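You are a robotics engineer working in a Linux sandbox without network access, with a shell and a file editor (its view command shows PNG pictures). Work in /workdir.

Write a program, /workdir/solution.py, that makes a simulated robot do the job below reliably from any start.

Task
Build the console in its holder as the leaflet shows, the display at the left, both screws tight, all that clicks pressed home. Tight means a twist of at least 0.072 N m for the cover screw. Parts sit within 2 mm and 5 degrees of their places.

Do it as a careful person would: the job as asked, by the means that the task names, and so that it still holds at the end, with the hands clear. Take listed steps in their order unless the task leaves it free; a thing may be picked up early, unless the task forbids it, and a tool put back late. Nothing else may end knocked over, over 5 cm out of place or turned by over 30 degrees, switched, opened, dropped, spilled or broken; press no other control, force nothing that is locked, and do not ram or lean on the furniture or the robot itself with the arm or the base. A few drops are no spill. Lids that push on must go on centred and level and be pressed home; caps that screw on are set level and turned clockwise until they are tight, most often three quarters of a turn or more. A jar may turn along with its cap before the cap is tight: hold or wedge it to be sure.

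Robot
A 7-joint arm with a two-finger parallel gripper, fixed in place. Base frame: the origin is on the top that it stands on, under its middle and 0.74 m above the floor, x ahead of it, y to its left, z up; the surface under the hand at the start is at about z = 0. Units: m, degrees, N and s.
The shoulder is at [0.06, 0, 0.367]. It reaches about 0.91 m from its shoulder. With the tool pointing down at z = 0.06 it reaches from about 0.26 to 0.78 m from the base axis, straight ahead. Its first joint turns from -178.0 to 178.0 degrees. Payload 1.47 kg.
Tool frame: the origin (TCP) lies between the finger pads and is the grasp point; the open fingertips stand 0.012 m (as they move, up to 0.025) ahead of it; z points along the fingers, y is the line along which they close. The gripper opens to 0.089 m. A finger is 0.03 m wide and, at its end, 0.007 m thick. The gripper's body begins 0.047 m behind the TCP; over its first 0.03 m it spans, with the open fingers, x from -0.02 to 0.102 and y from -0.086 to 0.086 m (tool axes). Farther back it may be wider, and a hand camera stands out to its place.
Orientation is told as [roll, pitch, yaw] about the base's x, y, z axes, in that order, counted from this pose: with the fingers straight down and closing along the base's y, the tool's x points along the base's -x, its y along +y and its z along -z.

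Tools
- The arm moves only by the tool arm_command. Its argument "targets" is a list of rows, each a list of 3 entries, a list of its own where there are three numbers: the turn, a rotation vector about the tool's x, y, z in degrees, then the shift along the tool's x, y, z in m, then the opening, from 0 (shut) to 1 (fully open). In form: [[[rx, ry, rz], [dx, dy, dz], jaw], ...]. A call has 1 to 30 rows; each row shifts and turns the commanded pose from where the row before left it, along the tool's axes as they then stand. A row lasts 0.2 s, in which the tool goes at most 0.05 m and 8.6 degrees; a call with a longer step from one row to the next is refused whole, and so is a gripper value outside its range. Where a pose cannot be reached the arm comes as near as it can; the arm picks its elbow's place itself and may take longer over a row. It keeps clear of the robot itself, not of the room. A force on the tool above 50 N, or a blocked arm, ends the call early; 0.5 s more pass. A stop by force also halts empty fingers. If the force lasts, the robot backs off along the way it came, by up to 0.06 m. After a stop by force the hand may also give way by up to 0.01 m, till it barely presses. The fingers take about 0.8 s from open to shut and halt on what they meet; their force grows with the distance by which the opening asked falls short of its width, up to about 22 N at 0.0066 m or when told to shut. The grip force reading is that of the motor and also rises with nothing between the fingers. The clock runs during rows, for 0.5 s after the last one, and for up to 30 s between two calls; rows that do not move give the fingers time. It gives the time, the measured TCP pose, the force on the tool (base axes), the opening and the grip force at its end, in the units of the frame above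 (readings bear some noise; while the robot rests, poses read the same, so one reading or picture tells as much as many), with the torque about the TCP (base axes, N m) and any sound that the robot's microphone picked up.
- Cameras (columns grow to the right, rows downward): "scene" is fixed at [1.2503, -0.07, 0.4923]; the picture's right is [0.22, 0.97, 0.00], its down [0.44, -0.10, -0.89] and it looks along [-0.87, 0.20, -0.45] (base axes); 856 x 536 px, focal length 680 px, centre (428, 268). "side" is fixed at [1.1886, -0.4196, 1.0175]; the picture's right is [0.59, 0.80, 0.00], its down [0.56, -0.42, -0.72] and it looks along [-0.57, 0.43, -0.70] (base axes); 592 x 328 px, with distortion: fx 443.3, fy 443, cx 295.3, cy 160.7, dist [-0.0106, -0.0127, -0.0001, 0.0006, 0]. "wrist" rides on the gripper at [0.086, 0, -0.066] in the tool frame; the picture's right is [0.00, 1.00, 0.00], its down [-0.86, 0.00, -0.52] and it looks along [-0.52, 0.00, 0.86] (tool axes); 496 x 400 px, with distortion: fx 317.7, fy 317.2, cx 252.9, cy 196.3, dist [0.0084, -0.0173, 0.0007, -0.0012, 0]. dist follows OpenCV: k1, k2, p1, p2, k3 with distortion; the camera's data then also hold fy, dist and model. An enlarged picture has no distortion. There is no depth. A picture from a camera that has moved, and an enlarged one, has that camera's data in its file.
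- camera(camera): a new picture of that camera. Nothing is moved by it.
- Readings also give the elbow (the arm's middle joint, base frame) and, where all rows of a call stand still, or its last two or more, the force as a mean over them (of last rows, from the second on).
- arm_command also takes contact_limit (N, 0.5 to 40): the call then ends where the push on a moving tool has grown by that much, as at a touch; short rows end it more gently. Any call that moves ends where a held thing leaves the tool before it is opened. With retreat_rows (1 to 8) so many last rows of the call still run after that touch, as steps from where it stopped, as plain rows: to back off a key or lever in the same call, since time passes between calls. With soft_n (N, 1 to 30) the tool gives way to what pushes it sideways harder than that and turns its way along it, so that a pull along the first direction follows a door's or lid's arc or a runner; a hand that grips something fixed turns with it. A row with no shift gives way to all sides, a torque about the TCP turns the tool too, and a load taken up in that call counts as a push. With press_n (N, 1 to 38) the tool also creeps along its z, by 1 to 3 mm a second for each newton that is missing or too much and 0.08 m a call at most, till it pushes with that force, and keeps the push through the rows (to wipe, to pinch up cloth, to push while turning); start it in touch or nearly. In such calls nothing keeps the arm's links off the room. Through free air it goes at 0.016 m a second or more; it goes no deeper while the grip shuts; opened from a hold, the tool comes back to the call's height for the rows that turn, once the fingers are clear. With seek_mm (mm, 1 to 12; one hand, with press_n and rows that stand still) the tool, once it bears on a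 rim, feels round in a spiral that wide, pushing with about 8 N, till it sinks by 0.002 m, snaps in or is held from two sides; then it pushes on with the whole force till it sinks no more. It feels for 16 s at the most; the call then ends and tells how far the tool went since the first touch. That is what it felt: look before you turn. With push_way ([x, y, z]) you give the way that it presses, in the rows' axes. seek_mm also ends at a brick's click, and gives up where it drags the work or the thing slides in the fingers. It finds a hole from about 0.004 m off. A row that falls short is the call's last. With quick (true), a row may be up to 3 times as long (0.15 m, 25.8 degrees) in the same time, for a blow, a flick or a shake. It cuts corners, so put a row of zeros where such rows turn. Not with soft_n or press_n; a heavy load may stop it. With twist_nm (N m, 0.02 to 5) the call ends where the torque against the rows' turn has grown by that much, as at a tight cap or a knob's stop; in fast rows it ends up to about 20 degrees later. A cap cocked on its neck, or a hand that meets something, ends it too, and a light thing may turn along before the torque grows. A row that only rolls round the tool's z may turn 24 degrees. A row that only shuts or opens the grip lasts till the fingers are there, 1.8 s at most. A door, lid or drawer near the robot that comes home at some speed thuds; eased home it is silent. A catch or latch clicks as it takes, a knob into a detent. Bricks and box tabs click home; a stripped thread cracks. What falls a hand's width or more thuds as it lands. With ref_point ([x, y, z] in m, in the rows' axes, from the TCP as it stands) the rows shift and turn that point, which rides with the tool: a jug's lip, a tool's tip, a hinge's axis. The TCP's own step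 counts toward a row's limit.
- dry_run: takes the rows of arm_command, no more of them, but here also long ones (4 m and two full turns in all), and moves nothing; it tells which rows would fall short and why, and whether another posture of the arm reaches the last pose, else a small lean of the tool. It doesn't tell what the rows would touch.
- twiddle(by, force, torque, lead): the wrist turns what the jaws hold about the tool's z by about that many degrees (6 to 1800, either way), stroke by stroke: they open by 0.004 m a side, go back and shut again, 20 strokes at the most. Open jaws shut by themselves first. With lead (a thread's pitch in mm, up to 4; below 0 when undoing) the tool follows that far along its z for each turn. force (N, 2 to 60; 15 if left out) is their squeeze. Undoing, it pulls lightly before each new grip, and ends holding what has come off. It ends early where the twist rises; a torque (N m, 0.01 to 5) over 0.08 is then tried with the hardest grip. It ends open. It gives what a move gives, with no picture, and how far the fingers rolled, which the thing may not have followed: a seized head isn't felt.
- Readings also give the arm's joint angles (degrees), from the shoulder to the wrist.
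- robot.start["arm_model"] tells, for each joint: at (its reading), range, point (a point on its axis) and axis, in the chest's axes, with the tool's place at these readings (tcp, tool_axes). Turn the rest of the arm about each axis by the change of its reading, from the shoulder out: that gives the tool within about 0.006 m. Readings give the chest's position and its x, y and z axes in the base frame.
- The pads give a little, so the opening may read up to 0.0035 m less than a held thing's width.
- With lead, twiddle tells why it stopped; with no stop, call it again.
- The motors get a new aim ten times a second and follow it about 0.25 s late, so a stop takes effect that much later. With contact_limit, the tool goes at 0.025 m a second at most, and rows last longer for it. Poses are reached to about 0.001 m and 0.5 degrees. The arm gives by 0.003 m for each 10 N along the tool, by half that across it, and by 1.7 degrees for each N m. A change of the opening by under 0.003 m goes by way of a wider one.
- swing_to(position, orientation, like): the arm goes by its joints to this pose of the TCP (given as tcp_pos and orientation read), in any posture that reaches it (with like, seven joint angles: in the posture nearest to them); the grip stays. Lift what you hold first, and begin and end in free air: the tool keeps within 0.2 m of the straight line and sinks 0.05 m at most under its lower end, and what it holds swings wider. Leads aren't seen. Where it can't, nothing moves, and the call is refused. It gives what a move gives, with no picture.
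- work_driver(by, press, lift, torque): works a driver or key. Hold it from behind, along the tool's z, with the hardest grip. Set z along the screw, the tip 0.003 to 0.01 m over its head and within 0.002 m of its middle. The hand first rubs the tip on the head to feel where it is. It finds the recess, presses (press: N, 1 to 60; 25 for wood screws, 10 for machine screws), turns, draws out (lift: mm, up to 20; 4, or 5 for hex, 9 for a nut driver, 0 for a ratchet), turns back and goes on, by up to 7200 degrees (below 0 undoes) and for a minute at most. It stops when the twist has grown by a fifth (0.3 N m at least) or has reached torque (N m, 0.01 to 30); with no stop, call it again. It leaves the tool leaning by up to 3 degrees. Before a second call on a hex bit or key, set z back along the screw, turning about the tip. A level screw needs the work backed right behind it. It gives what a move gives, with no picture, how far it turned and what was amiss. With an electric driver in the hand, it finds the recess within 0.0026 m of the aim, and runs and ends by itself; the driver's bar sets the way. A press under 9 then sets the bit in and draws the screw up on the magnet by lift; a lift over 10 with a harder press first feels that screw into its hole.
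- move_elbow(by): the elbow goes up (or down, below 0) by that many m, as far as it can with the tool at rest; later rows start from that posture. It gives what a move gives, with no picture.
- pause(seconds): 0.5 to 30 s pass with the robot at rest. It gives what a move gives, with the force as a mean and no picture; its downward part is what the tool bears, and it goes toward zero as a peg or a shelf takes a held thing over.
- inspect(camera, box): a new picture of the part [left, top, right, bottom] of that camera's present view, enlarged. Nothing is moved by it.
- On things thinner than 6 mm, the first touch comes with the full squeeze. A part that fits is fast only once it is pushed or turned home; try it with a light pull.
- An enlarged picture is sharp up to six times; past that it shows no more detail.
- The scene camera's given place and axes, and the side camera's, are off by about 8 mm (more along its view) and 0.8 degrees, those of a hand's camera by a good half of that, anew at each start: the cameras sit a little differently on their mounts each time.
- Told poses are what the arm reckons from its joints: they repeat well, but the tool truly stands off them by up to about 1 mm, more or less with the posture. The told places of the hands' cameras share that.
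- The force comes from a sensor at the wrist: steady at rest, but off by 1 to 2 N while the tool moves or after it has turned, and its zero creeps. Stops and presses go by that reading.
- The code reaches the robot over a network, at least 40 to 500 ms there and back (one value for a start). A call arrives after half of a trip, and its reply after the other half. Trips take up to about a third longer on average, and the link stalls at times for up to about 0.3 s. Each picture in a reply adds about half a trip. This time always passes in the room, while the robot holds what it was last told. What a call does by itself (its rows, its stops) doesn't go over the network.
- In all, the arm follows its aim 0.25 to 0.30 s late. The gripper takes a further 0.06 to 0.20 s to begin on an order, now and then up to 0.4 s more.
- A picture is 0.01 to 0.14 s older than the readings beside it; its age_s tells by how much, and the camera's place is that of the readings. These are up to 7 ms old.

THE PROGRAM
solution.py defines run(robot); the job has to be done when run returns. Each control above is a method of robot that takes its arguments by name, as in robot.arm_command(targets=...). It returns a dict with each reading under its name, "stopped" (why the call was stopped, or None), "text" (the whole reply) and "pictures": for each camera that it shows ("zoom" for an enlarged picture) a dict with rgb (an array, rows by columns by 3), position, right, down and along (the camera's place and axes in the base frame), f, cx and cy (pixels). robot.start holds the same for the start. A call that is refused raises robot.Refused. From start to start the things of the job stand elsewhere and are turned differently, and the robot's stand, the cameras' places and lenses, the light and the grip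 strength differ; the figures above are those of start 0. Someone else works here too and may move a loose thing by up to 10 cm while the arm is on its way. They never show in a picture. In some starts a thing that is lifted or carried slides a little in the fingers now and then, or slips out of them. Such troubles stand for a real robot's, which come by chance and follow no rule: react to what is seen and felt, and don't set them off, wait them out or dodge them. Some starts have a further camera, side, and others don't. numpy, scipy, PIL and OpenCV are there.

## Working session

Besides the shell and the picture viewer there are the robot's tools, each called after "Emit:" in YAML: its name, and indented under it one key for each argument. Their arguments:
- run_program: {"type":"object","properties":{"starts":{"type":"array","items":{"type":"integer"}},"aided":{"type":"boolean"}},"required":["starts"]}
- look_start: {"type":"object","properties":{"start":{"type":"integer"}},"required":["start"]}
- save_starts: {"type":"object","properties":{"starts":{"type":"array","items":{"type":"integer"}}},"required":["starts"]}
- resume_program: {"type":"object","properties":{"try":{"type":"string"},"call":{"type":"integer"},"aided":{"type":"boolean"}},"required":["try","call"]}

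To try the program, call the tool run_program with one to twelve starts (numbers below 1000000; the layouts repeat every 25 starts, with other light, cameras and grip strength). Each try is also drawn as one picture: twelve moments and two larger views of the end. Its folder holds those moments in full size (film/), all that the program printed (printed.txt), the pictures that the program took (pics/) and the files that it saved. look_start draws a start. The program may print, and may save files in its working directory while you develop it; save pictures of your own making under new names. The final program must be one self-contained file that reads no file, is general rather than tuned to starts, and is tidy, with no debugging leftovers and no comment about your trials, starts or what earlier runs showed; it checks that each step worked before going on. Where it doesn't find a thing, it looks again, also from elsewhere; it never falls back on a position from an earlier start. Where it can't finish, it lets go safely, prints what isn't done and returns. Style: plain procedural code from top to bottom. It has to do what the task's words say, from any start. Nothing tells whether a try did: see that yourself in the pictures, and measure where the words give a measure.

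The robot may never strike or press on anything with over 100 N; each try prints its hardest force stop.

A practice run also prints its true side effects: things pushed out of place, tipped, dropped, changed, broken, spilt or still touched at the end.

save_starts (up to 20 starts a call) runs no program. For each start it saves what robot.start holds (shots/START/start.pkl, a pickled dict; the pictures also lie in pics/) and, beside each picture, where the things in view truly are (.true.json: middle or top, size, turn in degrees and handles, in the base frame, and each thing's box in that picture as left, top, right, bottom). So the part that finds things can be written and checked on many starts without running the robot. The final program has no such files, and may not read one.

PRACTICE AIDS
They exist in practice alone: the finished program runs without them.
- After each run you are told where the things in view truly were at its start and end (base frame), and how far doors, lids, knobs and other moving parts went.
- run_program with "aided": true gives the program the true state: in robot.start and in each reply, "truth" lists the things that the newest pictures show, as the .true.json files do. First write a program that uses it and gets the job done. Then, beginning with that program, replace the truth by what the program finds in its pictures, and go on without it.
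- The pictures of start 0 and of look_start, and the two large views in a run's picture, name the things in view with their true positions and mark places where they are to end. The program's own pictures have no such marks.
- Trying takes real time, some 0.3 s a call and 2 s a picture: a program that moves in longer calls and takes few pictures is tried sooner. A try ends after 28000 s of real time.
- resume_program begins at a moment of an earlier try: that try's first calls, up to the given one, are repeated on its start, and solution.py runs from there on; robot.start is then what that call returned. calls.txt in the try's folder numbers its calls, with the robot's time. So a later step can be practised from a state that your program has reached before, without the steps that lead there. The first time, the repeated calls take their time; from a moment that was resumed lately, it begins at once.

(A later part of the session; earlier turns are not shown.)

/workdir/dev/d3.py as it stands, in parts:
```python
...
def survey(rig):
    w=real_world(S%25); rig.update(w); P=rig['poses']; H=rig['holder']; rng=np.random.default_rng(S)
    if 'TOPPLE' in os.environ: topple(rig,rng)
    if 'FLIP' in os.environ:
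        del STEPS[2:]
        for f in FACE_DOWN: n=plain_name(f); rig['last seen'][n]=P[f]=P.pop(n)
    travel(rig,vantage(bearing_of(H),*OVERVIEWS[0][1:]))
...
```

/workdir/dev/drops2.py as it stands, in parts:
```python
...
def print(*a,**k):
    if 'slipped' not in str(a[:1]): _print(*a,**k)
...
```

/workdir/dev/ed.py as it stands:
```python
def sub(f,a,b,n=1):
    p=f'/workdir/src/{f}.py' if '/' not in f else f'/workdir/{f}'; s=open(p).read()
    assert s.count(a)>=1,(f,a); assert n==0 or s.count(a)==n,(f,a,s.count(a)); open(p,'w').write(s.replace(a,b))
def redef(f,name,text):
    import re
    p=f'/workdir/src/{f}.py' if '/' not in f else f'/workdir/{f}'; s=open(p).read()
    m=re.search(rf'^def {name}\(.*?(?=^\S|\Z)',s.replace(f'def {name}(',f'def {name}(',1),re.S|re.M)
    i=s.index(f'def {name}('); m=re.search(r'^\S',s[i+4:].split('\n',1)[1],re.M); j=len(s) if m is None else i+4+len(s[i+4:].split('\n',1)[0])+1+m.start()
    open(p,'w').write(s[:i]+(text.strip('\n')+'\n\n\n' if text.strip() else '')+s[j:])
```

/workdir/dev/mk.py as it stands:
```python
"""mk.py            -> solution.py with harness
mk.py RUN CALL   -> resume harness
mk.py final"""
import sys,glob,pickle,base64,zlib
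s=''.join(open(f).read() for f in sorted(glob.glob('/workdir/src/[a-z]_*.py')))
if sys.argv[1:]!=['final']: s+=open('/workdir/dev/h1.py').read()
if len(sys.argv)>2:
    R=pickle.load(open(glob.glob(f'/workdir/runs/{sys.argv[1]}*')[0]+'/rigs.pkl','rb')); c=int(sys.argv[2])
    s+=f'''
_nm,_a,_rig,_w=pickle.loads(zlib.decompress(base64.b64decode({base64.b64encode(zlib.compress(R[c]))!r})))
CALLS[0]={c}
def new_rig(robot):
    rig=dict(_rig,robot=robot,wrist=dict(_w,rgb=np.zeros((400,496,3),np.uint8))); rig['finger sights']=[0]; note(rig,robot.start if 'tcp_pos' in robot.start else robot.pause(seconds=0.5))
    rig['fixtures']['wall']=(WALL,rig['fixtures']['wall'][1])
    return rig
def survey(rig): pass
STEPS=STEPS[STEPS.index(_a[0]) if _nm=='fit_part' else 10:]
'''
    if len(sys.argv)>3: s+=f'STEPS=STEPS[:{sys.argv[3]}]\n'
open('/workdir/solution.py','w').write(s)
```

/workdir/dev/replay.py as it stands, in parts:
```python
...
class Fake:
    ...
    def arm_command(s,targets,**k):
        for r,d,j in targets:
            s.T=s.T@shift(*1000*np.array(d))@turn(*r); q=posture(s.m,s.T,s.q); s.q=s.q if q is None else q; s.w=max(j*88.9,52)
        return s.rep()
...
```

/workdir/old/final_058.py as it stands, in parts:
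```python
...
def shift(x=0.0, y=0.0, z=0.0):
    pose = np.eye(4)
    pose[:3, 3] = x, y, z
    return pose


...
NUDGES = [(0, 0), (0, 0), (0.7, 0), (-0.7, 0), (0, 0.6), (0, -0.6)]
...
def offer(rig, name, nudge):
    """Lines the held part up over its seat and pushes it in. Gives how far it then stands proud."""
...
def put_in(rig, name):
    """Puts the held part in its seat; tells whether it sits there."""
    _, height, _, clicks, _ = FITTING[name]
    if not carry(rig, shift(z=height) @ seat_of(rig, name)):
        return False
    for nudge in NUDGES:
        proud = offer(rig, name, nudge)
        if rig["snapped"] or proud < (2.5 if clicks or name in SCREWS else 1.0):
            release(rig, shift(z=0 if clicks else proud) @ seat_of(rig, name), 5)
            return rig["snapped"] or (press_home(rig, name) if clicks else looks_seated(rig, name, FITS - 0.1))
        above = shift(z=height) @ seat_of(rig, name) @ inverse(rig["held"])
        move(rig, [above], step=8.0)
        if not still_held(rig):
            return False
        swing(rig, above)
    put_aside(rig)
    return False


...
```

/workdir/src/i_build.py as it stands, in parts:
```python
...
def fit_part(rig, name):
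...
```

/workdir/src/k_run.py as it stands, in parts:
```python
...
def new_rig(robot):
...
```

```bash
cd /workdir && grep -n "^NUDGES" -A2 solution.py; grep -n "^FITTING" -A16 solution.py; grep -n "^def push" -A32 solution.py; grep -n "^def run" -A40 solution.py; grep -n "^def release" -A25 solution.py; grep -n "^HOLDER" -A8 solution.py
```

```text
1696:NUDGES = [(0, 0), (0, 0), (0.7, 0), (-0.7, 0), (0, 0.6), (0, -0.6)]
1697-PAST_UPRIGHT = 106.0
1698-
1681:FITTING = {
1682-    "shell": ("holder", 22, 12, False, 0),
1683-    "display board": ("shell", 24, 12, False, 0),
1684-    "key board": ("shell", 24, 12, False, 0),
1685-    "beeper": ("shell", 28, 10, True, -4),
1686-    "green button": ("key board", 26, 13, True, 0),
1687-    "yellow button": ("key board", 26, 13, True, 0),
1688-    "red button": ("key board", 26, 13, True, 0),
1689-    "cover": ("shell", 40, 12, False, 0),
1690-    "left screw": ("cover", 22, 4, False, 0),
1691-    "right screw": ("cover", 22, 4, False, 9),
1692-    "window": ("cover", 22, 12, True, 0),
1693-    "knob": ("cover", 22, 12, True, 0),
1694-    "safety tag": ("cover", 22, 12, True, 0),
1695-}
1696-NUDGES = [(0, 0), (0, 0), (0.7, 0), (-0.7, 0), (0, 0.6), (0, -0.6)]
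1697-PAST_UPRIGHT = 106.0
672:def push(rig, goal, wanted):
673-    """Goes down toward the goal till the tool meets something, and pushes on till it bears the wanted force.
674-
675-    The arm yields outward as well as upward, so each step leans against that. The load is taken off
676-    again at the end. Gives the height that was reached.
677-    """
678-    tare, spot, asked, rig["snapped"] = force(rig), goal.copy(), 0.0, False
679-    for _ in range(24):
680-        if asked == 0:
681-            touch(rig, shift(z=goal[2, 3] - spot[2, 3]) @ spot)
682-        load, spot[2, 3] = force(rig) - tare, rig["tool"][2, 3]
683-        if load[2] > wanted - 1 or spot[2, 3] < goal[2, 3] + 0.6 or length(spot[:2, 3] - goal[:2, 3]) > 2.5:
684-            break
685-        spot[:2, 3] += 0.25 * load[:2]
686-        asked = min(asked, 1.5 * load[2] + 2) + min(4, wanted - load[2])
687-        if move(rig, [bearing_down(rig, spot, asked)], settle=1):
688-            break
689-        asked *= force(rig)[2] - tare[2] > 0.8
690-    spot[2, 3] = rig["tool"][2, 3]
691-    move(rig, [spot], step=4.0, settle=1)
692-    return spot[2, 3]
693-
694-
695-def corners(size, pose, margin=0.0):
696-    long, wide, high = np.array(size) / [2, 2, 1] + margin
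697-    return apply(pose, [(x, y, z) for x in (-long, long) for y in (-wide, wide) for z in (-margin, high)])
698-
699-
700-def look(rig, points=None):
701-    """A view from the hand camera, enlarged round the points if some are given."""
702-    camera = dict(rig["wrist"], pose=rig["tool"] @ rig["mount"])
703-    if points is None:
704-        picture = rig["robot"].camera(camera="wrist")["pictures"]["wrist"]
2186:def run(robot):
2187-    rig, steps = new_rig(robot), list(STEPS)
2188-    troubles = RuntimeError, LookupError, ValueError, cv2.error, robot.Refused
2189-    try:
2190-        survey(rig)
2191-        while steps:
2192-            if steps[0] in PARTS:
2193-                fit_part(rig, steps[0])
2194-            else:
2195-                tighten_screws(rig)
2196-            steps.pop(0)
2197-        print("The console is built.")
2198-    except troubles as trouble:
2199-        print(f"Stopped because {trouble}. Not done: {', '.join(steps)}.")
2200-    try:
2201-        stand_clear(rig)
2202-    except troubles as trouble:
2203-        print(f"The hand could not stand clear: {trouble}.")
1624:def release(rig, pose, room=FINGER_ROOM):
1625-    """Opens the fingers and draws them back from the part, which now has this pose."""
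1626-    rig["poses"][rig["holding"]] = pose
1627-    rig["holding"], away = None, rig["aim"] @ shift(z=-STAND_OFF)
1628-    set_fingers(rig, rig["width"] + room)
1629-    if move(rig, [away], step=15.0, settle=1):
1630-        swing(rig, away)
1631-
1632-
1633-def lower(rig, goal):
1634-    """Lowers what the hand holds in small steps till the table bears it."""
1635-    move(rig, [shift(z=3) @ goal], step=5.0)
1636-    tare = force(rig)[2]
1637-    for height in np.arange(1.8, -3, -0.6):
1638-        if move(rig, [shift(z=height) @ goal], settle=1) or force(rig)[2] > tare + 0.6:
1639-            break
1640-
1641-
1642-def relocate(rig, name, grips):
1643-    """Moves a part to where it can be taken with one of the grips. If the hand has no room, it moves a neighbour away."""
1644-    loose = [other for other in rig["poses"] if other not in rig["built"] and other != name and PARTS[other]["grips"]]
1645-    gaps = gaps_to([(bulk(other), rig["poses"][other]) for other in loose], part_points(name), [rig["poses"][name]])
1646-    for mover in [name] + [other for gap, other in sorted(zip(gaps, loose)) if gap < 50]:
1647-        wanted = grips if mover == name else [option[1:] for option in moving_grips(mover, None)[:1]]
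1648-        plan = plan_move(rig, mover, resting_places(rig, mover, wanted))
1649-        if plan:
231:HOLDER = holder_shape()
232:HOLDER_FLOOR = 8.0
233:HOLDER_BULK = solid_box(0, 0, -HOLDER_FLOOR, 2, 308, 83) + solid_box(0, 0, 0, 6, 281, 63)
234-LEAFLET = leaflet_shape()
235-LEAFLET_BULK = (placed(solid_box(0, 151, -40, 2, 420, 306), turn(x=60)) + solid_box(0, 97, 0, 6, 420, 194)
236-                + solid_box(0, 165, 0, 200, 420, 60))
237-WALL = [("solid", np.array([[0.0, -1.0, 0.0]]), np.array([-195.0]))]
238-DRIVER_TIP = shift(101, 0, 3.4) @ turn(y=-85.8)
239-
240-
241-def part(shape, size, colour, period, seat, *grips):
```

```bash
cd /workdir && cat > /tmp/e.py <<'EOF'
exec(open('/workdir/dev/ed.py').read())
sub('i_build', '''    for nudge in NUDGES:
        proud = offer(rig, name, nudge)
''', '''    stops = []
    for nudge in NUDGES:
        proud = offer(rig, name, nudge)
        stops.append(proud)
        if name == "shell" and len(stops) > 3 and max(stops[-3:]) < 3.0 and np.ptp(stops[-3:]) < 0.5:
            # A stop under the rim that stays the same wherever the shell is offered is the holder's floor.
            rig["holder"], proud = shift(z=proud) @ rig["holder"], 0.0
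''')
EOF
python /tmp/e.py && python dev/mk.py final && python dev/lint.py; cp solution.py old/final_063.py; cp -r src old/src_063; diff old/final_058.py old/final_063.py
cat > solution.py <<'EOF'
def run(robot):
    print("at", robot.start["tcp_pos"])
    r = robot.arm_command(targets=[[[0,0,0],[0,0,0.004],0]]*4+[[[0,0,0],[0,0,0.0004],0]]*25, contact_limit=5)
    print("down", r["tcp_pos"], r["force"], r["stopped"])
EOF
```

```text
undefined run trouble
1802a1803
>     stops = []
1804a1806,1809
>         stops.append(proud)
>         if name == "shell" and len(stops) > 3 and max(stops[-3:]) < 3.0 and np.ptp(stops[-3:]) < 0.5:
>             # A stop under the rim that stays the same wherever the shell is offered is the holder's floor.
>             rig["holder"], proud = shift(z=proud) @ rig["holder"], 0.0
```

Emit:
resume_program:
  try: "059_start225"
  call: 72

```text
start 225: the program ran to its end; ended at 93 s after 1 calls; force stops 0; side effects: cs shell is still touched; picture: runs/063_start225/film.png
truly, at the start (base frame, m): console shell middle [0.235, 0.291, 0.013], turned -93.0 degrees; display board middle [0.158, 0.011, 0.008], turned 71.0 degrees; key board middle [0.357, -0.049, 0.017], turned 45.0 degrees; console cover middle [0.538, 0.21, 0.013], turned -4.0 degrees; green button middle [0.707, 0.077, 0.011], turned -99.0 degrees; yellow button middle [0.581, -0.098, 0.011], turned 97.0 degrees; red button middle [0.587, 0.298, 0.011], turned 78.0 degrees; cover screw middle [0.798, 0.135, 0.017], turned 0.0 degrees; cover screw middle [0.72, 0.155, 0.009], turned -165.0 degrees; beeper middle [0.442, 0.045, 0.008], turned -129.0 degrees; display window middle [0.066, 0.275, 0.005], turned -83.0 degrees; speed knob middle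 [0.763, 0.082, 0.008], turned 44.0 degrees; safety tag middle [0.583, 0.006, 0.012], turned 49.0 degrees; console leaflet middle [0.516, 0.465, 0.133], turned -2.0 degrees; cross screwdriver middle [0.754, 0.289, 0.015], turned 178.0 degrees
truly, at the end (base frame, m): console shell middle [0.47, 0.1, 0.024], turned 0.0 degrees; display board middle [0.158, 0.011, 0.008], turned 71.0 degrees; key board middle [0.357, -0.049, 0.017], turned 45.0 degrees; console cover middle [0.538, 0.21, 0.013], turned -4.0 degrees; green button middle [0.707, 0.077, 0.011], turned -99.0 degrees; yellow button middle [0.581, -0.098, 0.011], turned 97.0 degrees; red button middle [0.587, 0.298, 0.011], turned 78.0 degrees; cover screw middle [0.798, 0.135, 0.017], turned 0.0 degrees; cover screw middle [0.72, 0.155, 0.009], turned -165.0 degrees; beeper middle [0.442, 0.045, 0.008], turned -129.0 degrees; display window middle [0.066, 0.275, 0.005], turned -83.0 degrees; speed knob middle [0.763, 0.082, 0.008], turned 44.0 degrees; safety tag middle [0.583, 0.006, 0.012], turned 49.0 degrees; cross screwdriver middle [0.754, 0.289, 0.015], turned 178.0 degrees; console leaflet middle [0.516, 0.465, 0.133], turned -2.0 degrees
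at [0.4706, 0.1008, 0.0589]
down [0.4705, 0.1013, 0.0412] [-0.4, 1.2, -1.1] stopped in row 12: the force on the tool changed by as much as was asked; the commanded pose now lies on the row's line, as far along as the tool got
```

```bash
cd /workdir && cp old/final_063.py solution.py && cat >> solution.py <<'EOF'


_offer = offer
def offer(rig, name, nudge):
    p = _offer(rig, name, nudge)
    print(name, nudge, round(p, 2))
    return p


def run(robot):
    rig = new_rig(robot)
    survey(rig)
    rig["holder"] = shift(z=-1.0) @ rig["holder"]
    print(rig["holder"][:3, 3])
    fit_part(rig, "shell")
    print(rig["holder"][:3, 3], rig["poses"]["shell"][:3, 3])
EOF
```

```text
(no output)
```

Emit:
run_program:
  starts: [225]

```text
start 225: the program ran to its end; ended at 144 s after 116 calls; force stops 0; side effects: none; picture: runs/064_start225/film.png
truly, at the start (base frame, m): console shell middle [0.235, 0.291, 0.013], turned -93.0 degrees; display board middle [0.158, 0.011, 0.008], turned 71.0 degrees; key board middle [0.357, -0.049, 0.017], turned 45.0 degrees; console cover middle [0.538, 0.21, 0.013], turned -4.0 degrees; green button middle [0.707, 0.077, 0.011], turned -99.0 degrees; yellow button middle [0.581, -0.098, 0.011], turned 97.0 degrees; red button middle [0.587, 0.298, 0.011], turned 78.0 degrees; cover screw middle [0.798, 0.135, 0.017], turned 0.0 degrees; cover screw middle [0.72, 0.155, 0.009], turned -165.0 degrees; beeper middle [0.442, 0.045, 0.008], turned -129.0 degrees; display window middle [0.066, 0.275, 0.005], turned -83.0 degrees; speed knob middle [0.763, 0.082, 0.008], turned 44.0 degrees; safety tag middle [0.583, 0.006, 0.012], turned 49.0 degrees; console leaflet middle [0.516, 0.465, 0.133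], turned -2.0 degrees; cross screwdriver middle [0.754, 0.289, 0.015], turned 178.0 degrees
truly, at the end (base frame, m): console shell middle [0.469, 0.1, 0.021], turned 0.0 degrees; display board middle [0.158, 0.011, 0.008], turned 71.0 degrees; key board middle [0.357, -0.049, 0.017], turned 45.0 degrees; console cover middle [0.538, 0.21, 0.013], turned -4.0 degrees; green button middle [0.707, 0.077, 0.011], turned -99.0 degrees; yellow button middle [0.581, -0.098, 0.011], turned 97.0 degrees; red button middle [0.587, 0.298, 0.011], turned 78.0 degrees; cover screw middle [0.798, 0.135, 0.017], turned 0.0 degrees; cover screw middle [0.72, 0.155, 0.009], turned -165.0 degrees; beeper middle [0.442, 0.045, 0.008], turned -129.0 degrees; display window middle [0.066, 0.275, 0.005], turned -83.0 degrees; speed knob middle [0.763, 0.082, 0.008], turned 44.0 degrees; safety tag middle [0.583, 0.006, 0.012], turned 49.0 degrees; console leaflet middle [0.516, 0.465, 0.133], turned -2.0 degrees; cross screwdriver middle [0.754, 0.289, 0.015], turned 178.0 degrees
[470.05267446 100.90533547   5.97353407]
shell (0, 0) 1.7
shell (0, 0) 1.77
shell (0.7, 0) 1.76
shell (-0.7, 0) 1.85
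[470.05267446 100.90533547   7.82048068] [469.46596333 101.15522503   7.73363486]
```

```bash
cd /workdir && cp old/final_063.py solution.py && python dev/lint.py; tail -22 solution.py; grep -n "print(" solution.py
```

```text
undefined run trouble
            put_aside(rig)
    rise(rig)


def run(robot):
    rig, steps = new_rig(robot), list(STEPS)
    troubles = RuntimeError, LookupError, ValueError, cv2.error, robot.Refused
    try:
        survey(rig)
        while steps:
            if steps[0] in PARTS:
                fit_part(rig, steps[0])
            else:
                tighten_screws(rig)
            steps.pop(0)
        print("The console is built.")
    except troubles as trouble:
        print(f"Stopped because {trouble}. Not done: {', '.join(steps)}.")
    try:
        stand_clear(rig)
    except troubles as trouble:
        print(f"The hand could not stand clear: {trouble}.")
1604:        print(f"The {rig['holding']} slipped out of the hand.")
2130:            print(f"The {name} is tight: it bore {twists[-1]:.2f} N m.")
2202:        print("The console is built.")
2204:        print(f"Stopped because {trouble}. Not done: {', '.join(steps)}.")
2208:        print(f"The hand could not stand clear: {trouble}.")
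```

Emit:
run_program:
  starts: [232,233,234,235,236,237,238,239,240,241]

```text
start 232: the program ran to its end; ended at 1347 s after 959 calls; force stops 0; side effects: none; picture: runs/065_start232/film.png
truly, at the start (base frame, m): console shell middle [0.172, 0.367, 0.013], turned 168.0 degrees; display board middle [0.265, 0.037, 0.008], turned -119.0 degrees; key board middle [0.426, 0.099, 0.017], turned 22.0 degrees; console cover middle [0.7, 0.327, 0.013], turned 2.0 degrees; green button middle [0.545, 0.119, 0.011], turned 30.0 degrees; yellow button middle [0.657, 0.234, 0.011], turned -129.0 degrees; red button middle [0.445, 0.349, 0.011], turned -124.0 degrees; cover screw middle [0.732, 0.195, 0.009], turned 58.0 degrees; cover screw middle [0.666, 0.186, 0.009], turned -115.0 degrees; beeper middle [0.26, 0.116, 0.008], turned 78.0 degrees; display window middle [0.138, 0.248, 0.005], turned -137.0 degrees; speed knob middle [0.671, 0.116, 0.008], turned -22.0 degrees; safety tag middle [0.772, 0.198, 0.012], turned -158.0 degrees; console leaflet middle [0.399, 0.553, 0.133], turned 4.0 degrees
truly, at the end (base frame, m): console shell middle [0.47, 0.2, 0.021], turned 0.0 degrees; display board middle [0.402, 0.2, 0.023], turned 0.0 degrees; key board middle [0.505, 0.2, 0.032], turned 0.0 degrees; console cover middle [0.47, 0.2, 0.029], turned 0.0 degrees; green button middle [0.469, 0.2, 0.033], turned 15.0 degrees; yellow button middle [0.49, 0.2, 0.033], turned -128.0 degrees; red button middle [0.511, 0.2, 0.033], turned -169.0 degrees; cover screw middle [0.594, 0.2, 0.032], turned -102.0 degrees; display window middle [0.402, 0.2, 0.039], turned 180.0 degrees; speed knob middle [0.537, 0.2, 0.046], turned -36.0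 degrees; safety tag middle [0.571, 0.2, 0.049], turned 180.0 degrees; cross screwdriver middle [0.716, 0.405, 0.015], turned 178.0 degrees; console leaflet middle [0.399, 0.553, 0.133], turned 4.0 degrees
The left screw is tight: it bore 0.14 N m.
The right screw is tight: it bore 0.23 N m.
The console is built.

start 233: the program ran to its end; ended at 1204 s after 798 calls; force stops 0; side effects: none; picture: runs/065_start233/film.png
truly, at the start (base frame, m): console shell middle [0.683, 0.171, 0.013], turned 48.0 degrees; display board middle [0.596, 0.264, 0.008], turned -58.0 degrees; key board middle [0.589, 0.429, 0.017], turned -94.0 degrees; console cover middle [0.411, -0.107, 0.013], turned 41.0 degrees; green button middle [0.261, 0.035, 0.011], turned -87.0 degrees; yellow button middle [0.197, -0.055, 0.011], turned -148.0 degrees; red button middle [0.549, 0.066, 0.011], turned 143.0 degrees; cover screw middle [0.223, -0.078, 0.009], turned 94.0 degrees; beeper middle [0.685, 0.3, 0.008], turned 130.0 degrees; display window middle [0.405, 0.338, 0.005], turned 58.0 degrees; speed knob middle [0.414, 0.242, 0.008], turned 4.0 degrees; safety tag middle [0.459, 0.217, 0.012], turned 58.0 degrees
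truly, at the end (base frame, m): console shell middle [0.445, 0.091, 0.021], turned -135.0 degrees; display board middle [0.493, 0.139, 0.023], turned -135.0 degrees; key board middle [0.42, 0.066, 0.032], turned -135.0 degrees; console cover middle [0.445, 0.091, 0.029], turned -135.0 degrees; green button middle [0.445, 0.091, 0.033], turned -57.0 degrees; yellow button middle [0.43, 0.076, 0.033], turned -89.0 degrees; red button middle [0.416, 0.061, 0.033], turned -171.0 degrees; cover screw middle [0.358, 0.004, 0.032], turned -62.0 degrees; cover screw middle [0.533, 0.179, 0.032], turned 121.0 degrees; beeper middle [0.373, 0.019, 0.019], turned 145.0 degrees; display window middle [0.493, 0.139, 0.039], turned 45.0 degrees; speed knob middle [0.397, 0.043, 0.046], turned 19.0 degrees; safety tag middle [0.374, 0.02, 0.049], turned 45.0 degrees; cross screwdriver middle [0.427, -0.205, 0.015], turned 45.0 degrees; console leaflet middle [0.678, -0.145, 0.133], turned -135.0 degrees
The left screw is tight: it bore 0.16 N m.
The right screw is tight: it bore 0.17 N m.
The console is built.

start 234: the program ran to its end; ended at 1630 s after 961 calls; force stops 0; side effects: none; picture: runs/065_start234/film.png
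truly, at the start (base frame, m): console shell middle [0.5, 0.089, 0.013], turned -44.0 degrees; display board middle [0.324, -0.152, 0.008], turned 100.0 degrees; key board middle [0.22, 0.036, 0.017], turned -1.0 degrees; console cover middle [0.704, -0.193, 0.013], turned -44.0 degrees; green button middle [0.597, -0.294, 0.011], turned -48.0 degrees; yellow button middle [0.662, -0.251, 0.011], turned -152.0 degrees; red button middle [0.56, -0.098, 0.011], turned 150.0 degrees; cover screw middle [0.73, -0.327, 0.017], turned -45.0 degrees; cover screw middle [0.754, -0.351, 0.017], turned -45.0 degrees; beeper middle [0.239, 0.229, 0.008], turned -138.0 degrees; display window middle [0.284, 0.177, 0.005], turned 179.0 degrees; speed knob middle [0.521, -0.053, 0.008], turned -156.0 degrees; safety tag middle [0.507, -0.273, 0.012], turned 34.0 degrees; console leaflet middle [0.654, 0.18, 0.133], turned -42.0 degrees
truly, at the end (base frame, m): console shell middle [0.473, -0.12, 0.021], turned -45.0 degrees; display board middle [0.425, -0.072, 0.023], turned -45.0 degrees; key board middle [0.499, -0.145, 0.032], turned -44.0 degrees; console cover middle [0.473, -0.12, 0.029], turned -45.0 degrees; green button middle [0.473, -0.12, 0.033], turned -62.0 degrees; yellow button middle [0.488, -0.135, 0.033], turned -167.0 degrees; red button middle [0.503, -0.15, 0.033], turned 150.0 degrees; cover screw middle [0.561, -0.208, 0.032], turned -73.0 degrees; display window middle [0.425, -0.072, 0.039], turned 135.0 degrees; speed knob middle [0.522, -0.168, 0.046], turned 144.0 degrees; safety tag middle [0.544, -0.191, 0.049], turned -45.0 degrees; cross screwdriver middle [0.802, -0.132, 0.012], turned 151.0 degrees; console leaflet middle [0.654, 0.18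, 0.133], turned -42.0 degrees
The left screw is tight: it bore 0.20 N m.
The right screw is tight: it bore 0.12 N m.
The driver slipped out of the hand.
The console is built.

start 235: the program ran to its end; ended at 1607 s after 898 calls; force stops 0; side effects: none; picture: runs/065_start235/film.png
truly, at the start (base frame, m): console shell middle [0.748, -0.188, 0.013], turned -13.0 degrees; display board middle [0.571, 0.066, 0.008], turned 1.0 degrees; key board middle [0.691, -0.029, 0.017], turned -174.0 degrees; console cover middle [0.21, -0.209, 0.013], turned 177.0 degrees; green button middle [0.143, -0.084, 0.011], turned -94.0 degrees; yellow button middle [0.272, 0.021, 0.011], turned -33.0 degrees; red button middle [0.46, -0.234, 0.011], turned 107.0 degrees; cover screw middle [0.233, -0.13, 0.009], turned -9.0 degrees; beeper middle [0.752, -0.079, 0.008], turned 143.0 degrees; display window middle [0.847, -0.051, 0.005], turned -134.0 degrees; speed knob middle [0.466, -0.296, 0.008], turned -63.0 degrees; safety tag middle [0.446, -0.007, 0.012], turned -94.0 degrees; console leaflet middle [0.446, -0.462, 0.133], turned -179.0 degrees
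truly, at the end (base frame, m): console shell middle [0.43, -0.1, 0.021], turned 180.0 degrees; display board middle [0.499, -0.101, 0.023], turned 180.0 degrees; key board middle [0.394, -0.1, 0.032], turned 180.0 degrees; console cover middle [0.43, -0.1, 0.029], turned 180.0 degrees; green button middle [0.43, -0.101, 0.033], turned -51.0 degrees; yellow button middle [0.409, -0.1, 0.033], turned -33.0 degrees; red button middle [0.388, -0.1, 0.033], turned 136.0 degrees; cover screw middle [0.306, -0.1, 0.032], turned 11.0 degrees; cover screw middle [0.554, -0.1, 0.032], turned -110.0 degrees; beeper middle [0.327, -0.1, 0.019], turned 83.0 degrees; display window middle [0.498, -0.1, 0.039], turned -180.0 degrees; speed knob middle [0.362, -0.1, 0.046], turned -33.0 degrees; safety tag middle [0.329, -0.1, 0.049], turned 180.0 degrees; cross screwdriver middle [0.131, -0.299, 0.015], turned -11.0 degrees; console leaflet middle [0.446, -0.462, 0.133], turned -179.0 degrees
The left screw is tight: it bore 0.19 N m.
The right screw is tight: it bore 0.14 N m.
The console is built.

start 236: the program did not end by itself; ended at 43 s after 54 calls; force stops 0; side effects: none; picture: runs/065_start236/film.png
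truly, at the start (base frame, m): console shell middle [0.714, -0.249, 0.013], turned -178.0 degrees; display board middle [0.743, -0.06, 0.008], turned -86.0 degrees; key board middle [0.793, 0.106, 0.017], turned 168.0 degrees; console cover middle [0.277, -0.153, 0.013], turned 179.0 degrees; green button middle [0.512, -0.264, 0.011], turned -158.0 degrees; yellow button middle [0.537, 0.026, 0.011], turned 166.0 degrees; red button middle [0.305, 0.029, 0.011], turned 102.0 degrees; cover screw middle [0.288, 0.107, 0.009], turned -169.0 degrees; cover screw middle [0.232, -0.062, 0.009], turned 161.0 degrees; beeper middle [0.459, 0.056, 0.008], turned -20.0 degrees; display window middle [0.825, -0.082, 0.005], turned 126.0 degrees; speed knob middle [0.535, -0.179, 0.008], turned 128.0 degrees; safety tag middle [0.484, -0.147, 0.012], turned -116.0 degrees; cross screwdriver middle [0.246, -0.242, 0.015], turned -6.0 degrees; console leaflet middle [0.48, -0.404, 0.133], turned 180.0 degrees
truly, at the end (base frame, m): console shell middle [0.714, -0.249, 0.013], turned -178.0 degrees; display board middle [0.743, -0.06, 0.008], turned -86.0 degrees; key board middle [0.793, 0.106, 0.017], turned 168.0 degrees; console cover middle [0.277, -0.153, 0.013], turned 179.0 degrees; green button middle [0.512, -0.264, 0.011], turned -158.0 degrees; yellow button middle [0.537, 0.026, 0.011], turned 166.0 degrees; red button middle [0.305, 0.029, 0.011], turned 102.0 degrees; cover screw middle [0.288, 0.107, 0.009], turned -169.0 degrees; cover screw middle [0.232, -0.062, 0.009], turned 161.0 degrees; beeper middle [0.459, 0.056, 0.008], turned -20.0 degrees; display window middle [0.825, -0.082, 0.005], turned 126.0 degrees; speed knob middle [0.535, -0.179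, 0.008], turned 128.0 degrees; safety tag middle [0.484, -0.147, 0.012], turned -116.0 degrees; console leaflet middle [0.48, -0.404, 0.133], turned 180.0 degrees; cross screwdriver middle [0.246, -0.242, 0.015], turned -6.0 degrees

start 237: the program ran to its end; ended at 1326 s after 927 calls; force stops 0; side effects: none; picture: runs/065_start237/film.png
truly, at the start (base frame, m): console shell middle [0.265, 0.412, 0.013], turned 1.0 degrees; display board middle [0.313, 0.076, 0.008], turned -65.0 degrees; key board middle [-0.031, 0.256, 0.017], turned -104.0 degrees; console cover middle [0.586, 0.377, 0.013], turned 3.0 degrees; green button middle [0.668, 0.206, 0.011], turned -65.0 degrees; yellow button middle [0.477, 0.085, 0.011], turned -32.0 degrees; red button middle [0.494, 0.173, 0.011], turned -150.0 degrees; cover screw middle [0.525, 0.137, 0.009], turned 84.0 degrees; cover screw middle [0.616, 0.148, 0.009], turned -4.0 degrees; beeper middle [0.12, 0.35, 0.008], turned 32.0 degrees; display window middle [0.199, 0.277, 0.005], turned -102.0 degrees; speed knob middle [0.442, 0.127, 0.008], turned -131.0 degrees; safety tag middle [0.61, 0.215, 0.012], turned -148.0 degrees; console leaflet middle [0.349, 0.61, 0.133], turned 1.0 degrees
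truly, at the end (base frame, m): console shell middle [0.419, 0.25, 0.021], turned 0.0 degrees; display board middle [0.351, 0.249, 0.023], turned 0.0 degrees; key board middle [0.455, 0.25, 0.032], turned 0.0 degrees; console cover middle [0.419, 0.249, 0.029], turned 0.0 degrees; green button middle [0.419, 0.25, 0.033], turned -80.0 degrees; yellow button middle [0.44, 0.25, 0.033], turned -47.0 degrees; red button middle [0.461, 0.25, 0.033], turned -149.0 degrees; cover screw middle [0.295, 0.25, 0.032], turned 50.0 degrees; cover screw middle [0.543, 0.25, 0.032], turned -35.0 degrees; display window middle [0.351, 0.249, 0.039], turned -180.0 degrees; speed knob middle [0.487, 0.25, 0.046], turned -146.0 degrees; safety tag middle [0.52, 0.249, 0.049], turned 180.0 degrees; cross screwdriver middle [0.688, 0.47, 0.008], turned -175.0 degrees; console leaflet middle [0.349, 0.61, 0.133], turned 1.0 degrees
The left screw is tight: it bore 0.17 N m.
The right screw is tight: it bore 0.17 N m.
The driver slipped out of the hand.
The console is built.

start 238: the program ran to its end; ended at 1481 s after 913 calls; force stops 0; side effects: none; picture: runs/065_start238/film.png
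truly, at the start (base frame, m): console shell middle [0.538, -0.077, 0.013], turned 153.0 degrees; display board middle [0.817, -0.049, 0.008], turned 164.0 degrees; key board middle [0.596, -0.349, 0.017], turned -127.0 degrees; console cover middle [0.321, -0.305, 0.013], turned 172.0 degrees; green button middle [0.161, -0.197, 0.011], turned 140.0 degrees; yellow button middle [0.216, -0.151, 0.011], turned -176.0 degrees; red button middle [0.294, -0.175, 0.011], turned -30.0 degrees; cover screw middle [0.26, -0.068, 0.009], turned -166.0 degrees; beeper middle [0.809, -0.166, 0.008], turned 48.0 degrees; display window middle [0.74, -0.355, 0.005], turned -37.0 degrees; speed knob middle [0.428, -0.396, 0.008], turned -100.0 degrees; safety tag middle [0.285, -0.104, 0.012], turned 60.0 degrees; cross screwdriver middle [0.229, -0.4, 0.015], turned 1.0 degrees; console leaflet middle [0.473, -0.559, 0.133], turned -178.0 degrees
truly, at the end (base frame, m): console shell middle [0.48, -0.2, 0.021], turned -180.0 degrees; display board middle [0.548, -0.201, 0.023], turned -180.0 degrees; key board middle [0.444, -0.2, 0.032], turned -180.0 degrees; console cover middle [0.48, -0.201, 0.029], turned -180.0 degrees; green button middle [0.48, -0.2, 0.033], turned -150.0 degrees; yellow button middle [0.459, -0.2, 0.033], turned -130.0 degrees; red button middle [0.438, -0.2, 0.033], turned -15.0 degrees; cover screw middle [0.604, -0.2, 0.032], turned -179.0 degrees; cover screw middle [0.356, -0.201, 0.032], turned -121.0 degrees; beeper middle [0.377, -0.201, 0.019], turned 63.0 degrees; display window middle [0.548, -0.2, 0.039], turned 0.0 degrees; speed knob middle [0.412, -0.2, 0.046], turned -55.0 degrees; safety tag middle [0.379, -0.201, 0.049],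 turned 0.0 degrees; cross screwdriver middle [0.228, -0.4, 0.015], turned 0.0 degrees; console leaflet middle [0.473, -0.559, 0.133], turned -178.0 degrees
The left screw is tight: it bore 0.15 N m.
The right screw is tight: it bore 0.15 N m.
The console is built.

start 239: the program ran to its end; ended at 1251 s after 898 calls; force stops 0; side effects: none; picture: runs/065_start239/film.png
truly, at the start (base frame, m): console shell middle [0.663, -0.181, 0.013], turned -6.0 degrees; display board middle [0.695, 0.019, 0.008], turned 106.0 degrees; key board middle [0.771, -0.092, 0.017], turned 166.0 degrees; console cover middle [0.303, -0.183, 0.013], turned 176.0 degrees; green button middle [0.325, 0.048, 0.011], turned 45.0 degrees; yellow button middle [0.485, 0.075, 0.011], turned -74.0 degrees; red button middle [0.416, 0.049, 0.011], turned -28.0 degrees; cover screw middle [0.229, -0.023, 0.009], turned -134.0 degrees; beeper middle [0.579, 0.029, 0.008], turned 76.0 degrees; display window middle [0.807, 0.099, 0.005], turned 102.0 degrees; speed knob middle [0.413, 0.104, 0.008], turned -81.0 degrees; safety tag middle [0.305, 0.003, 0.012], turned -161.0 degrees; console leaflet middle [0.471, -0.414, 0.133], turned 178.0 degrees; cross screwdriver middle [0.281, -0.259, 0.015], turned -2.0 degrees
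truly, at the end (base frame, m): console shell middle [0.479, -0.05, 0.021], turned 180.0 degrees; display board middle [0.548, -0.05, 0.023], turned 180.0 degrees; key board middle [0.443, -0.05, 0.032], turned 180.0 degrees; console cover middle [0.479, -0.05, 0.029], turned 180.0 degrees; green button middle [0.479, -0.05, 0.033], turned 29.0 degrees; yellow button middle [0.458, -0.05, 0.033], turned -89.0 degrees; red button middle [0.437, -0.05, 0.033], turned -43.0 degrees; cover screw middle [0.603, -0.05, 0.032], turned 166.0 degrees; cover screw middle [0.355, -0.05, 0.032], turned -138.0 degrees; beeper middle [0.376, -0.05, 0.019], turned 46.0 degrees; display window middle [0.547, -0.05, 0.039], turned 180.0 degrees; speed knob middle [0.411, -0.05, 0.046], turned -96.0 degrees; safety tag middle [0.378, -0.05, 0.049], turned 179.0 degrees; cross screwdriver middle [0.282, -0.258, 0.015], turned -2.0 degrees; console leaflet middle [0.471, -0.414, 0.133], turned 178.0 degrees
The left screw is tight: it bore 0.17 N m.
The right screw is tight: it bore 0.19 N m.
The console is built.

start 240: the program ran to its end; ended at 1525 s after 1029 calls; force stops 0; side effects: none; picture: runs/065_start240/film.png
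truly, at the start (base frame, m): console shell middle [0.659, -0.23, 0.013], turned -177.0 degrees; display board middle [0.522, 0.088, 0.008], turned -68.0 degrees; key board middle [0.705, -0.129, 0.017], turned -178.0 degrees; console cover middle [0.28, -0.218, 0.013], turned 179.0 degrees; green button middle [0.253, -0.153, 0.011], turned 97.0 degrees; yellow button middle [0.349, -0.283, 0.011], turned -7.0 degrees; red button middle [0.504, -0.017, 0.011], turned -24.0 degrees; beeper middle [0.644, -0.3, 0.008], turned -107.0 degrees; display window middle [0.798, -0.331, 0.005], turned -82.0 degrees; speed knob middle [0.593, -0.157, 0.008], turned -96.0 degrees; safety tag middle [0.463, -0.008, 0.012], turned -171.0 degrees
truly, at the end (base frame, m): console shell middle [0.48, -0.1, 0.021], turned 180.0 degrees; display board middle [0.547, -0.101, 0.023], turned 180.0 degrees; key board middle [0.444, -0.101, 0.032], turned 180.0 degrees; console cover middle [0.48, -0.101, 0.029], turned 180.0 degrees; green button middle [0.48, -0.101, 0.033], turned 157.0 degrees; yellow button middle [0.459, -0.101, 0.033], turned -7.0 degrees; red button middle [0.438, -0.101, 0.033], turned -24.0 degrees; cover screw middle [0.356, -0.1, 0.032], turned 21.0 degrees; cover screw middle [0.604, -0.101, 0.032], turned -114.0 degrees; beeper middle [0.377, -0.1, 0.019], turned -78.0 degrees; display window middle [0.548, -0.101, 0.039], turned 0.0 degrees; speed knob middle [0.412, -0.101, 0.046], turned -172.0 degrees; safety tag middle [0.379, -0.101, 0.049], turned -180.0 degrees; cross screwdriver middle [0.216, -0.285, 0.015], turned 1.0 degrees; console leaflet middle [0.499, -0.457, 0.133], turned 179.0 degrees
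The left screw is tight: it bore 0.23 N m.
The right screw is tight: it bore 0.21 N m.
The knob slipped out of the hand.
The console is built.

start 241: the program ran to its end; ended at 1369 s after 881 calls; force stops 0; side effects: none; picture: runs/065_start241/film.png
truly, at the start (base frame, m): console shell middle [0.514, -0.243, 0.013], turned -179.0 degrees; display board middle [0.794, 0.031, 0.008], turned -156.0 degrees; key board middle [0.76, -0.206, 0.017], turned -38.0 degrees; console cover middle [0.289, -0.162, 0.013], turned 179.0 degrees; green button middle [0.271, 0.075, 0.011], turned 149.0 degrees; yellow button middle [0.312, 0.041, 0.011], turned -39.0 degrees; red button middle [0.283, -0.04, 0.011], turned -31.0 degrees; cover screw middle [0.217, -0.028, 0.009], turned 106.0 degrees; cover screw middle [0.214, -0.067, 0.009], turned 161.0 degrees; beeper middle [0.542, -0.16, 0.008], turned -125.0 degrees; display window middle [0.64, 0.09, 0.005], turned -111.0 degrees; speed knob middle [0.431, 0.053, 0.008], turned -171.0 degrees; safety tag middle [0.29, -0.084, 0.012], turned -70.0 degrees
truly, at the end (base frame, m): console shell middle [0.48, -0.05, 0.021], turned 180.0 degrees; display board middle [0.547, -0.05, 0.023], turned -180.0 degrees; key board middle [0.443, -0.051, 0.032], turned 180.0 degrees; console cover middle [0.479, -0.051, 0.029], turned 180.0 degrees; green button middle [0.479, -0.051, 0.033], turned 134.0 degrees; yellow button middle [0.458, -0.051, 0.033], turned -54.0 degrees; red button middle [0.437, -0.05, 0.033], turned -16.0 degrees; cover screw middle [0.604, -0.05, 0.032], turned 101.0 degrees; cover screw middle [0.356, -0.05, 0.032], turned 179.0 degrees; beeper middle [0.377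, -0.05, 0.019], turned -109.0 degrees; display window middle [0.547, -0.051, 0.039], turned 180.0 degrees; speed knob middle [0.411, -0.05, 0.046], turned 172.0 degrees; safety tag middle [0.378, -0.05, 0.049], turned 0.0 degrees; cross screwdriver middle [0.25, -0.246, 0.015], turned -2.0 degrees; console leaflet middle [0.492, -0.412, 0.133], turned -178.0 degrees
The left screw is tight: it bore 0.22 N m.
The right screw is tight: it bore 0.14 N m.
The console is built.
```

```bash
cd /workdir; ls -la runs/065_start236 runs/065_start236/pics; cat runs/065_start236/printed.txt; tail -14 runs/065_start236/calls.txt; free -m; nproc; cat /sys/fs/cgroup/memory.max /sys/fs/cgroup/memory.peak /sys/fs/cgroup/memory.events 2>/dev/null; ls dev
```

```text
runs/065_start236:
total 1160
drwxr-xr-x   4 agent agent    4096 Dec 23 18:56 .
drwxr-xr-x 237 agent agent   12288 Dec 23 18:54 ..
-rw-r--r--   1 agent agent     995 Jan  1  1970 calls.txt
drwxr-xr-x   2 agent agent    4096 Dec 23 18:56 film
-rw-r--r--   1 agent agent 1040617 Jan  1  1970 film.png
drwxr-xr-x   2 agent agent    4096 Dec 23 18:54 pics
-rw-r--r--   1 agent agent       0 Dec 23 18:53 printed.txt
-rw-r--r--   1 agent agent  111021 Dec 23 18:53 solution.py

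runs/065_start236/pics:
total 10468
drwxr-xr-x 2 agent agent   4096 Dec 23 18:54 .
drwxr-xr-x 4 agent agent   4096 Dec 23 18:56 ..
-rw-r--r-- 1 agent agent    195 Jan  1  1970 000_scene.json
-rw-r--r-- 1 agent agent 637572 Jan  1  1970 000_scene.png
-rw-r--r-- 1 agent agent    279 Jan  1  1970 000_side.json
-rw-r--r-- 1 agent agent 280277 Jan  1  1970 000_side.png
-rw-r--r-- 1 agent agent    276 Jan  1  1970 000_wrist.json
-rw-r--r-- 1 agent agent 273351 Jan  1  1970 000_wrist.png
-rw-r--r-- 1 agent agent    282 Jan  1  1970 005_wrist.json
-rw-r--r-- 1 agent agent 259884 Jan  1  1970 005_wrist.png
-rw-r--r-- 1 agent agent    202 Jan  1  1970 008_zoom.json
-rw-r--r-- 1 agent agent 234954 Jan  1  1970 008_zoom.png
-rw-r--r-- 1 agent agent    203 Jan  1  1970 009_zoom.json
-rw-r--r-- 1 agent agent 255930 Jan  1  1970 009_zoom.png
-rw-r--r-- 1 agent agent    281 Jan  1  1970 010_wrist.json
-rw-r--r-- 1 agent agent 259394 Jan  1  1970 010_wrist.png
-rw-r--r-- 1 agent agent    201 Jan  1  1970 011_zoom.json
-rw-r--r-- 1 agent agent 232690 Jan  1  1970 011_zoom.png
-rw-r--r-- 1 agent agent    202 Jan  1  1970 013_zoom.json
-rw-r--r-- 1 agent agent 227943 Jan  1  1970 013_zoom.png
-rw-r--r-- 1 agent agent    202 Jan  1  1970 014_zoom.json
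-rw-r--r-- 1 agent agent 235845 Jan  1  1970 014_zoom.png
-rw-r--r-- 1 agent agent    202 Jan  1  1970 015_zoom.json
-rw-r--r-- 1 agent agent 239114 Jan  1  1970 015_zoom.png
-rw-r--r-- 1 agent agent    202 Jan  1  1970 016_zoom.json
-rw-r--r-- 1 agent agent 245146 Jan  1  1970 016_zoom.png
-rw-r--r-- 1 agent agent    202 Jan  1  1970 017_zoom.json
-rw-r--r-- 1 agent agent 243783 Jan  1  1970 017_zoom.png
-rw-r--r-- 1 agent agent    203 Jan  1  1970 018_zoom.json
-rw-r--r-- 1 agent agent 245617 Jan  1  1970 018_zoom.png
-rw-r--r-- 1 agent agent    203 Jan  1  1970 019_zoom.json
-rw-r--r-- 1 agent agent 271231 Jan  1  1970 019_zoom.png
-rw-r--r-- 1 agent agent    203 Jan  1  1970 020_zoom.json
-rw-r--r-- 1 agent agent 251547 Jan  1  1970 020_zoom.png
-rw-r--r-- 1 agent agent    280 Jan  1  1970 024_wrist.json
-rw-r--r-- 1 agent agent 255022 Jan  1  1970 024_wrist.png
-rw-r--r-- 1 agent agent    201 Jan  1  1970 025_zoom.json
-rw-r--r-- 1 agent agent 227495 Jan  1  1970 025_zoom.png
-rw-r--r-- 1 agent agent    200 Jan  1  1970 026_zoom.json
-rw-r--r-- 1 agent agent 233384 Jan  1  1970 026_zoom.png
-rw-r--r-- 1 agent agent    201 Jan  1  1970 027_zoom.json
-rw-r--r-- 1 agent agent 238836 Jan  1  1970 027_zoom.png
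-rw-r--r-- 1 agent agent    200 Jan  1  1970 028_zoom.json
-rw-r--r-- 1 agent agent 229079 Jan  1  1970 028_zoom.png
-rw-r--r-- 1 agent agent    200 Jan  1  1970 029_zoom.json
-rw-r--r-- 1 agent agent 229103 Jan  1  1970 029_zoom.png
-rw-r--r-- 1 agent agent    202 Jan  1  1970 030_zoom.json
-rw-r--r-- 1 agent agent 236164 Jan  1  1970 030_zoom.png
-rw-r--r-- 1 agent agent    201 Jan  1  1970 031_zoom.json
-rw-r--r-- 1 agent agent 248928 Jan  1  1970 031_zoom.png
-rw-r--r-- 1 agent agent    201 Jan  1  1970 032_zoom.json
-rw-r--r-- 1 agent agent 255074 Jan  1  1970 032_zoom.png
-rw-r--r-- 1 agent agent    201 Jan  1  1970 033_zoom.json
-rw-r--r-- 1 agent agent 260500 Jan  1  1970 033_zoom.png
-rw-r--r-- 1 agent agent    281 Jan  1  1970 037_wrist.json
-rw-r--r-- 1 agent agent 291610 Jan  1  1970 037_wrist.png
-rw-r--r-- 1 agent agent    202 Jan  1  1970 038_zoom.json
-rw-r--r-- 1 agent agent 267509 Jan  1  1970 038_zoom.png
-rw-r--r-- 1 agent agent    199 Jan  1  1970 039_zoom.json
-rw-r--r-- 1 agent agent 271826 Jan  1  1970 039_zoom.png
-rw-r--r-- 1 agent agent    203 Jan  1  1970 040_zoom.json
-rw-r--r-- 1 agent agent 254281 Jan  1  1970 040_zoom.png
-rw-r--r-- 1 agent agent    202 Jan  1  1970 041_zoom.json
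-rw-r--r-- 1 agent agent 312416 Jan  1  1970 041_zoom.png
-rw-r--r-- 1 agent agent    201 Jan  1  1970 042_zoom.json
-rw-r--r-- 1 agent agent 290799 Jan  1  1970 042_zoom.png
-rw-r--r-- 1 agent agent    203 Jan  1  1970 043_zoom.json
-rw-r--r-- 1 agent agent 264840 Jan  1  1970 043_zoom.png
-rw-r--r-- 1 agent agent    203 Jan  1  1970 044_zoom.json
-rw-r--r-- 1 agent agent 237966 Jan  1  1970 044_zoom.png
-rw-r--r-- 1 agent agent    203 Jan  1  1970 045_zoom.json
-rw-r--r-- 1 agent agent 270430 Jan  1  1970 045_zoom.png
-rw-r--r-- 1 agent agent    202 Jan  1  1970 046_zoom.json
-rw-r--r-- 1 agent agent 237277 Jan  1  1970 046_zoom.png
-rw-r--r-- 1 agent agent    198 Jan  1  1970 050_zoom.json
-rw-r--r-- 1 agent agent 235579 Jan  1  1970 050_zoom.png
-rw-r--r-- 1 agent agent    199 Jan  1  1970 053_zoom.json
-rw-r--r-- 1 agent agent 235882 Jan  1  1970 053_zoom.png
-rw-r--r-- 1 agent agent    202 Jan  1  1970 057_zoom.json
-rw-r--r-- 1 agent agent 244872 Jan  1  1970 057_zoom.png
-rw-r--r-- 1 agent agent    203 Jan  1  1970 060_zoom.json
-rw-r--r-- 1 agent agent 248737 Jan  1  1970 060_zoom.png
41 26.2 s inspect
42 26.7 s inspect
43 30.9 s swing_to
44 32.0 s arm_command
45 32.2 s inspect
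46 34.7 s swing_to
47 35.8 s arm_command
48 35.9 s inspect
49 38.4 s swing_to
50 39.5 s arm_command
51 39.6 s inspect
52 41.8 s swing_to
53 42.8 s arm_command
54 43.0 s inspect
               total        used        free      shared  buff/cache   available
Mem:            3984         403        3379          13         473        3580
Swap:              0           0           0
2
cal.py
case.py
d1.py
d10.py
d11.py
d2.py
d3.py
d4.py
d5.py
d6.py
d7.py
d8.py
d9.py
drops.py
drops2.py
e1.py
e2.py
e3.py
e4.py
ed.py
fall.py
flips.py
flips2.py
h0.py
h1.py
lay.py
lib0.py
lint.py
mk.py
montage.py
p1.py
p2.py
p2a.py
p2b.py
p2c.py
p3.py
pairs.py
pm.py
replay.py
showlog.py
slips.py
st.py
state.py
survey_only.py
t1.py
t10.py
t11.py
t12.py
t13.py
t2.py
t3.py
t4.py
t5.py
t6.py
t7.py
t8.py
t9.py
top.py
tq.py
v2.py
v3.py
v4.py
v5.py
vis.py
```

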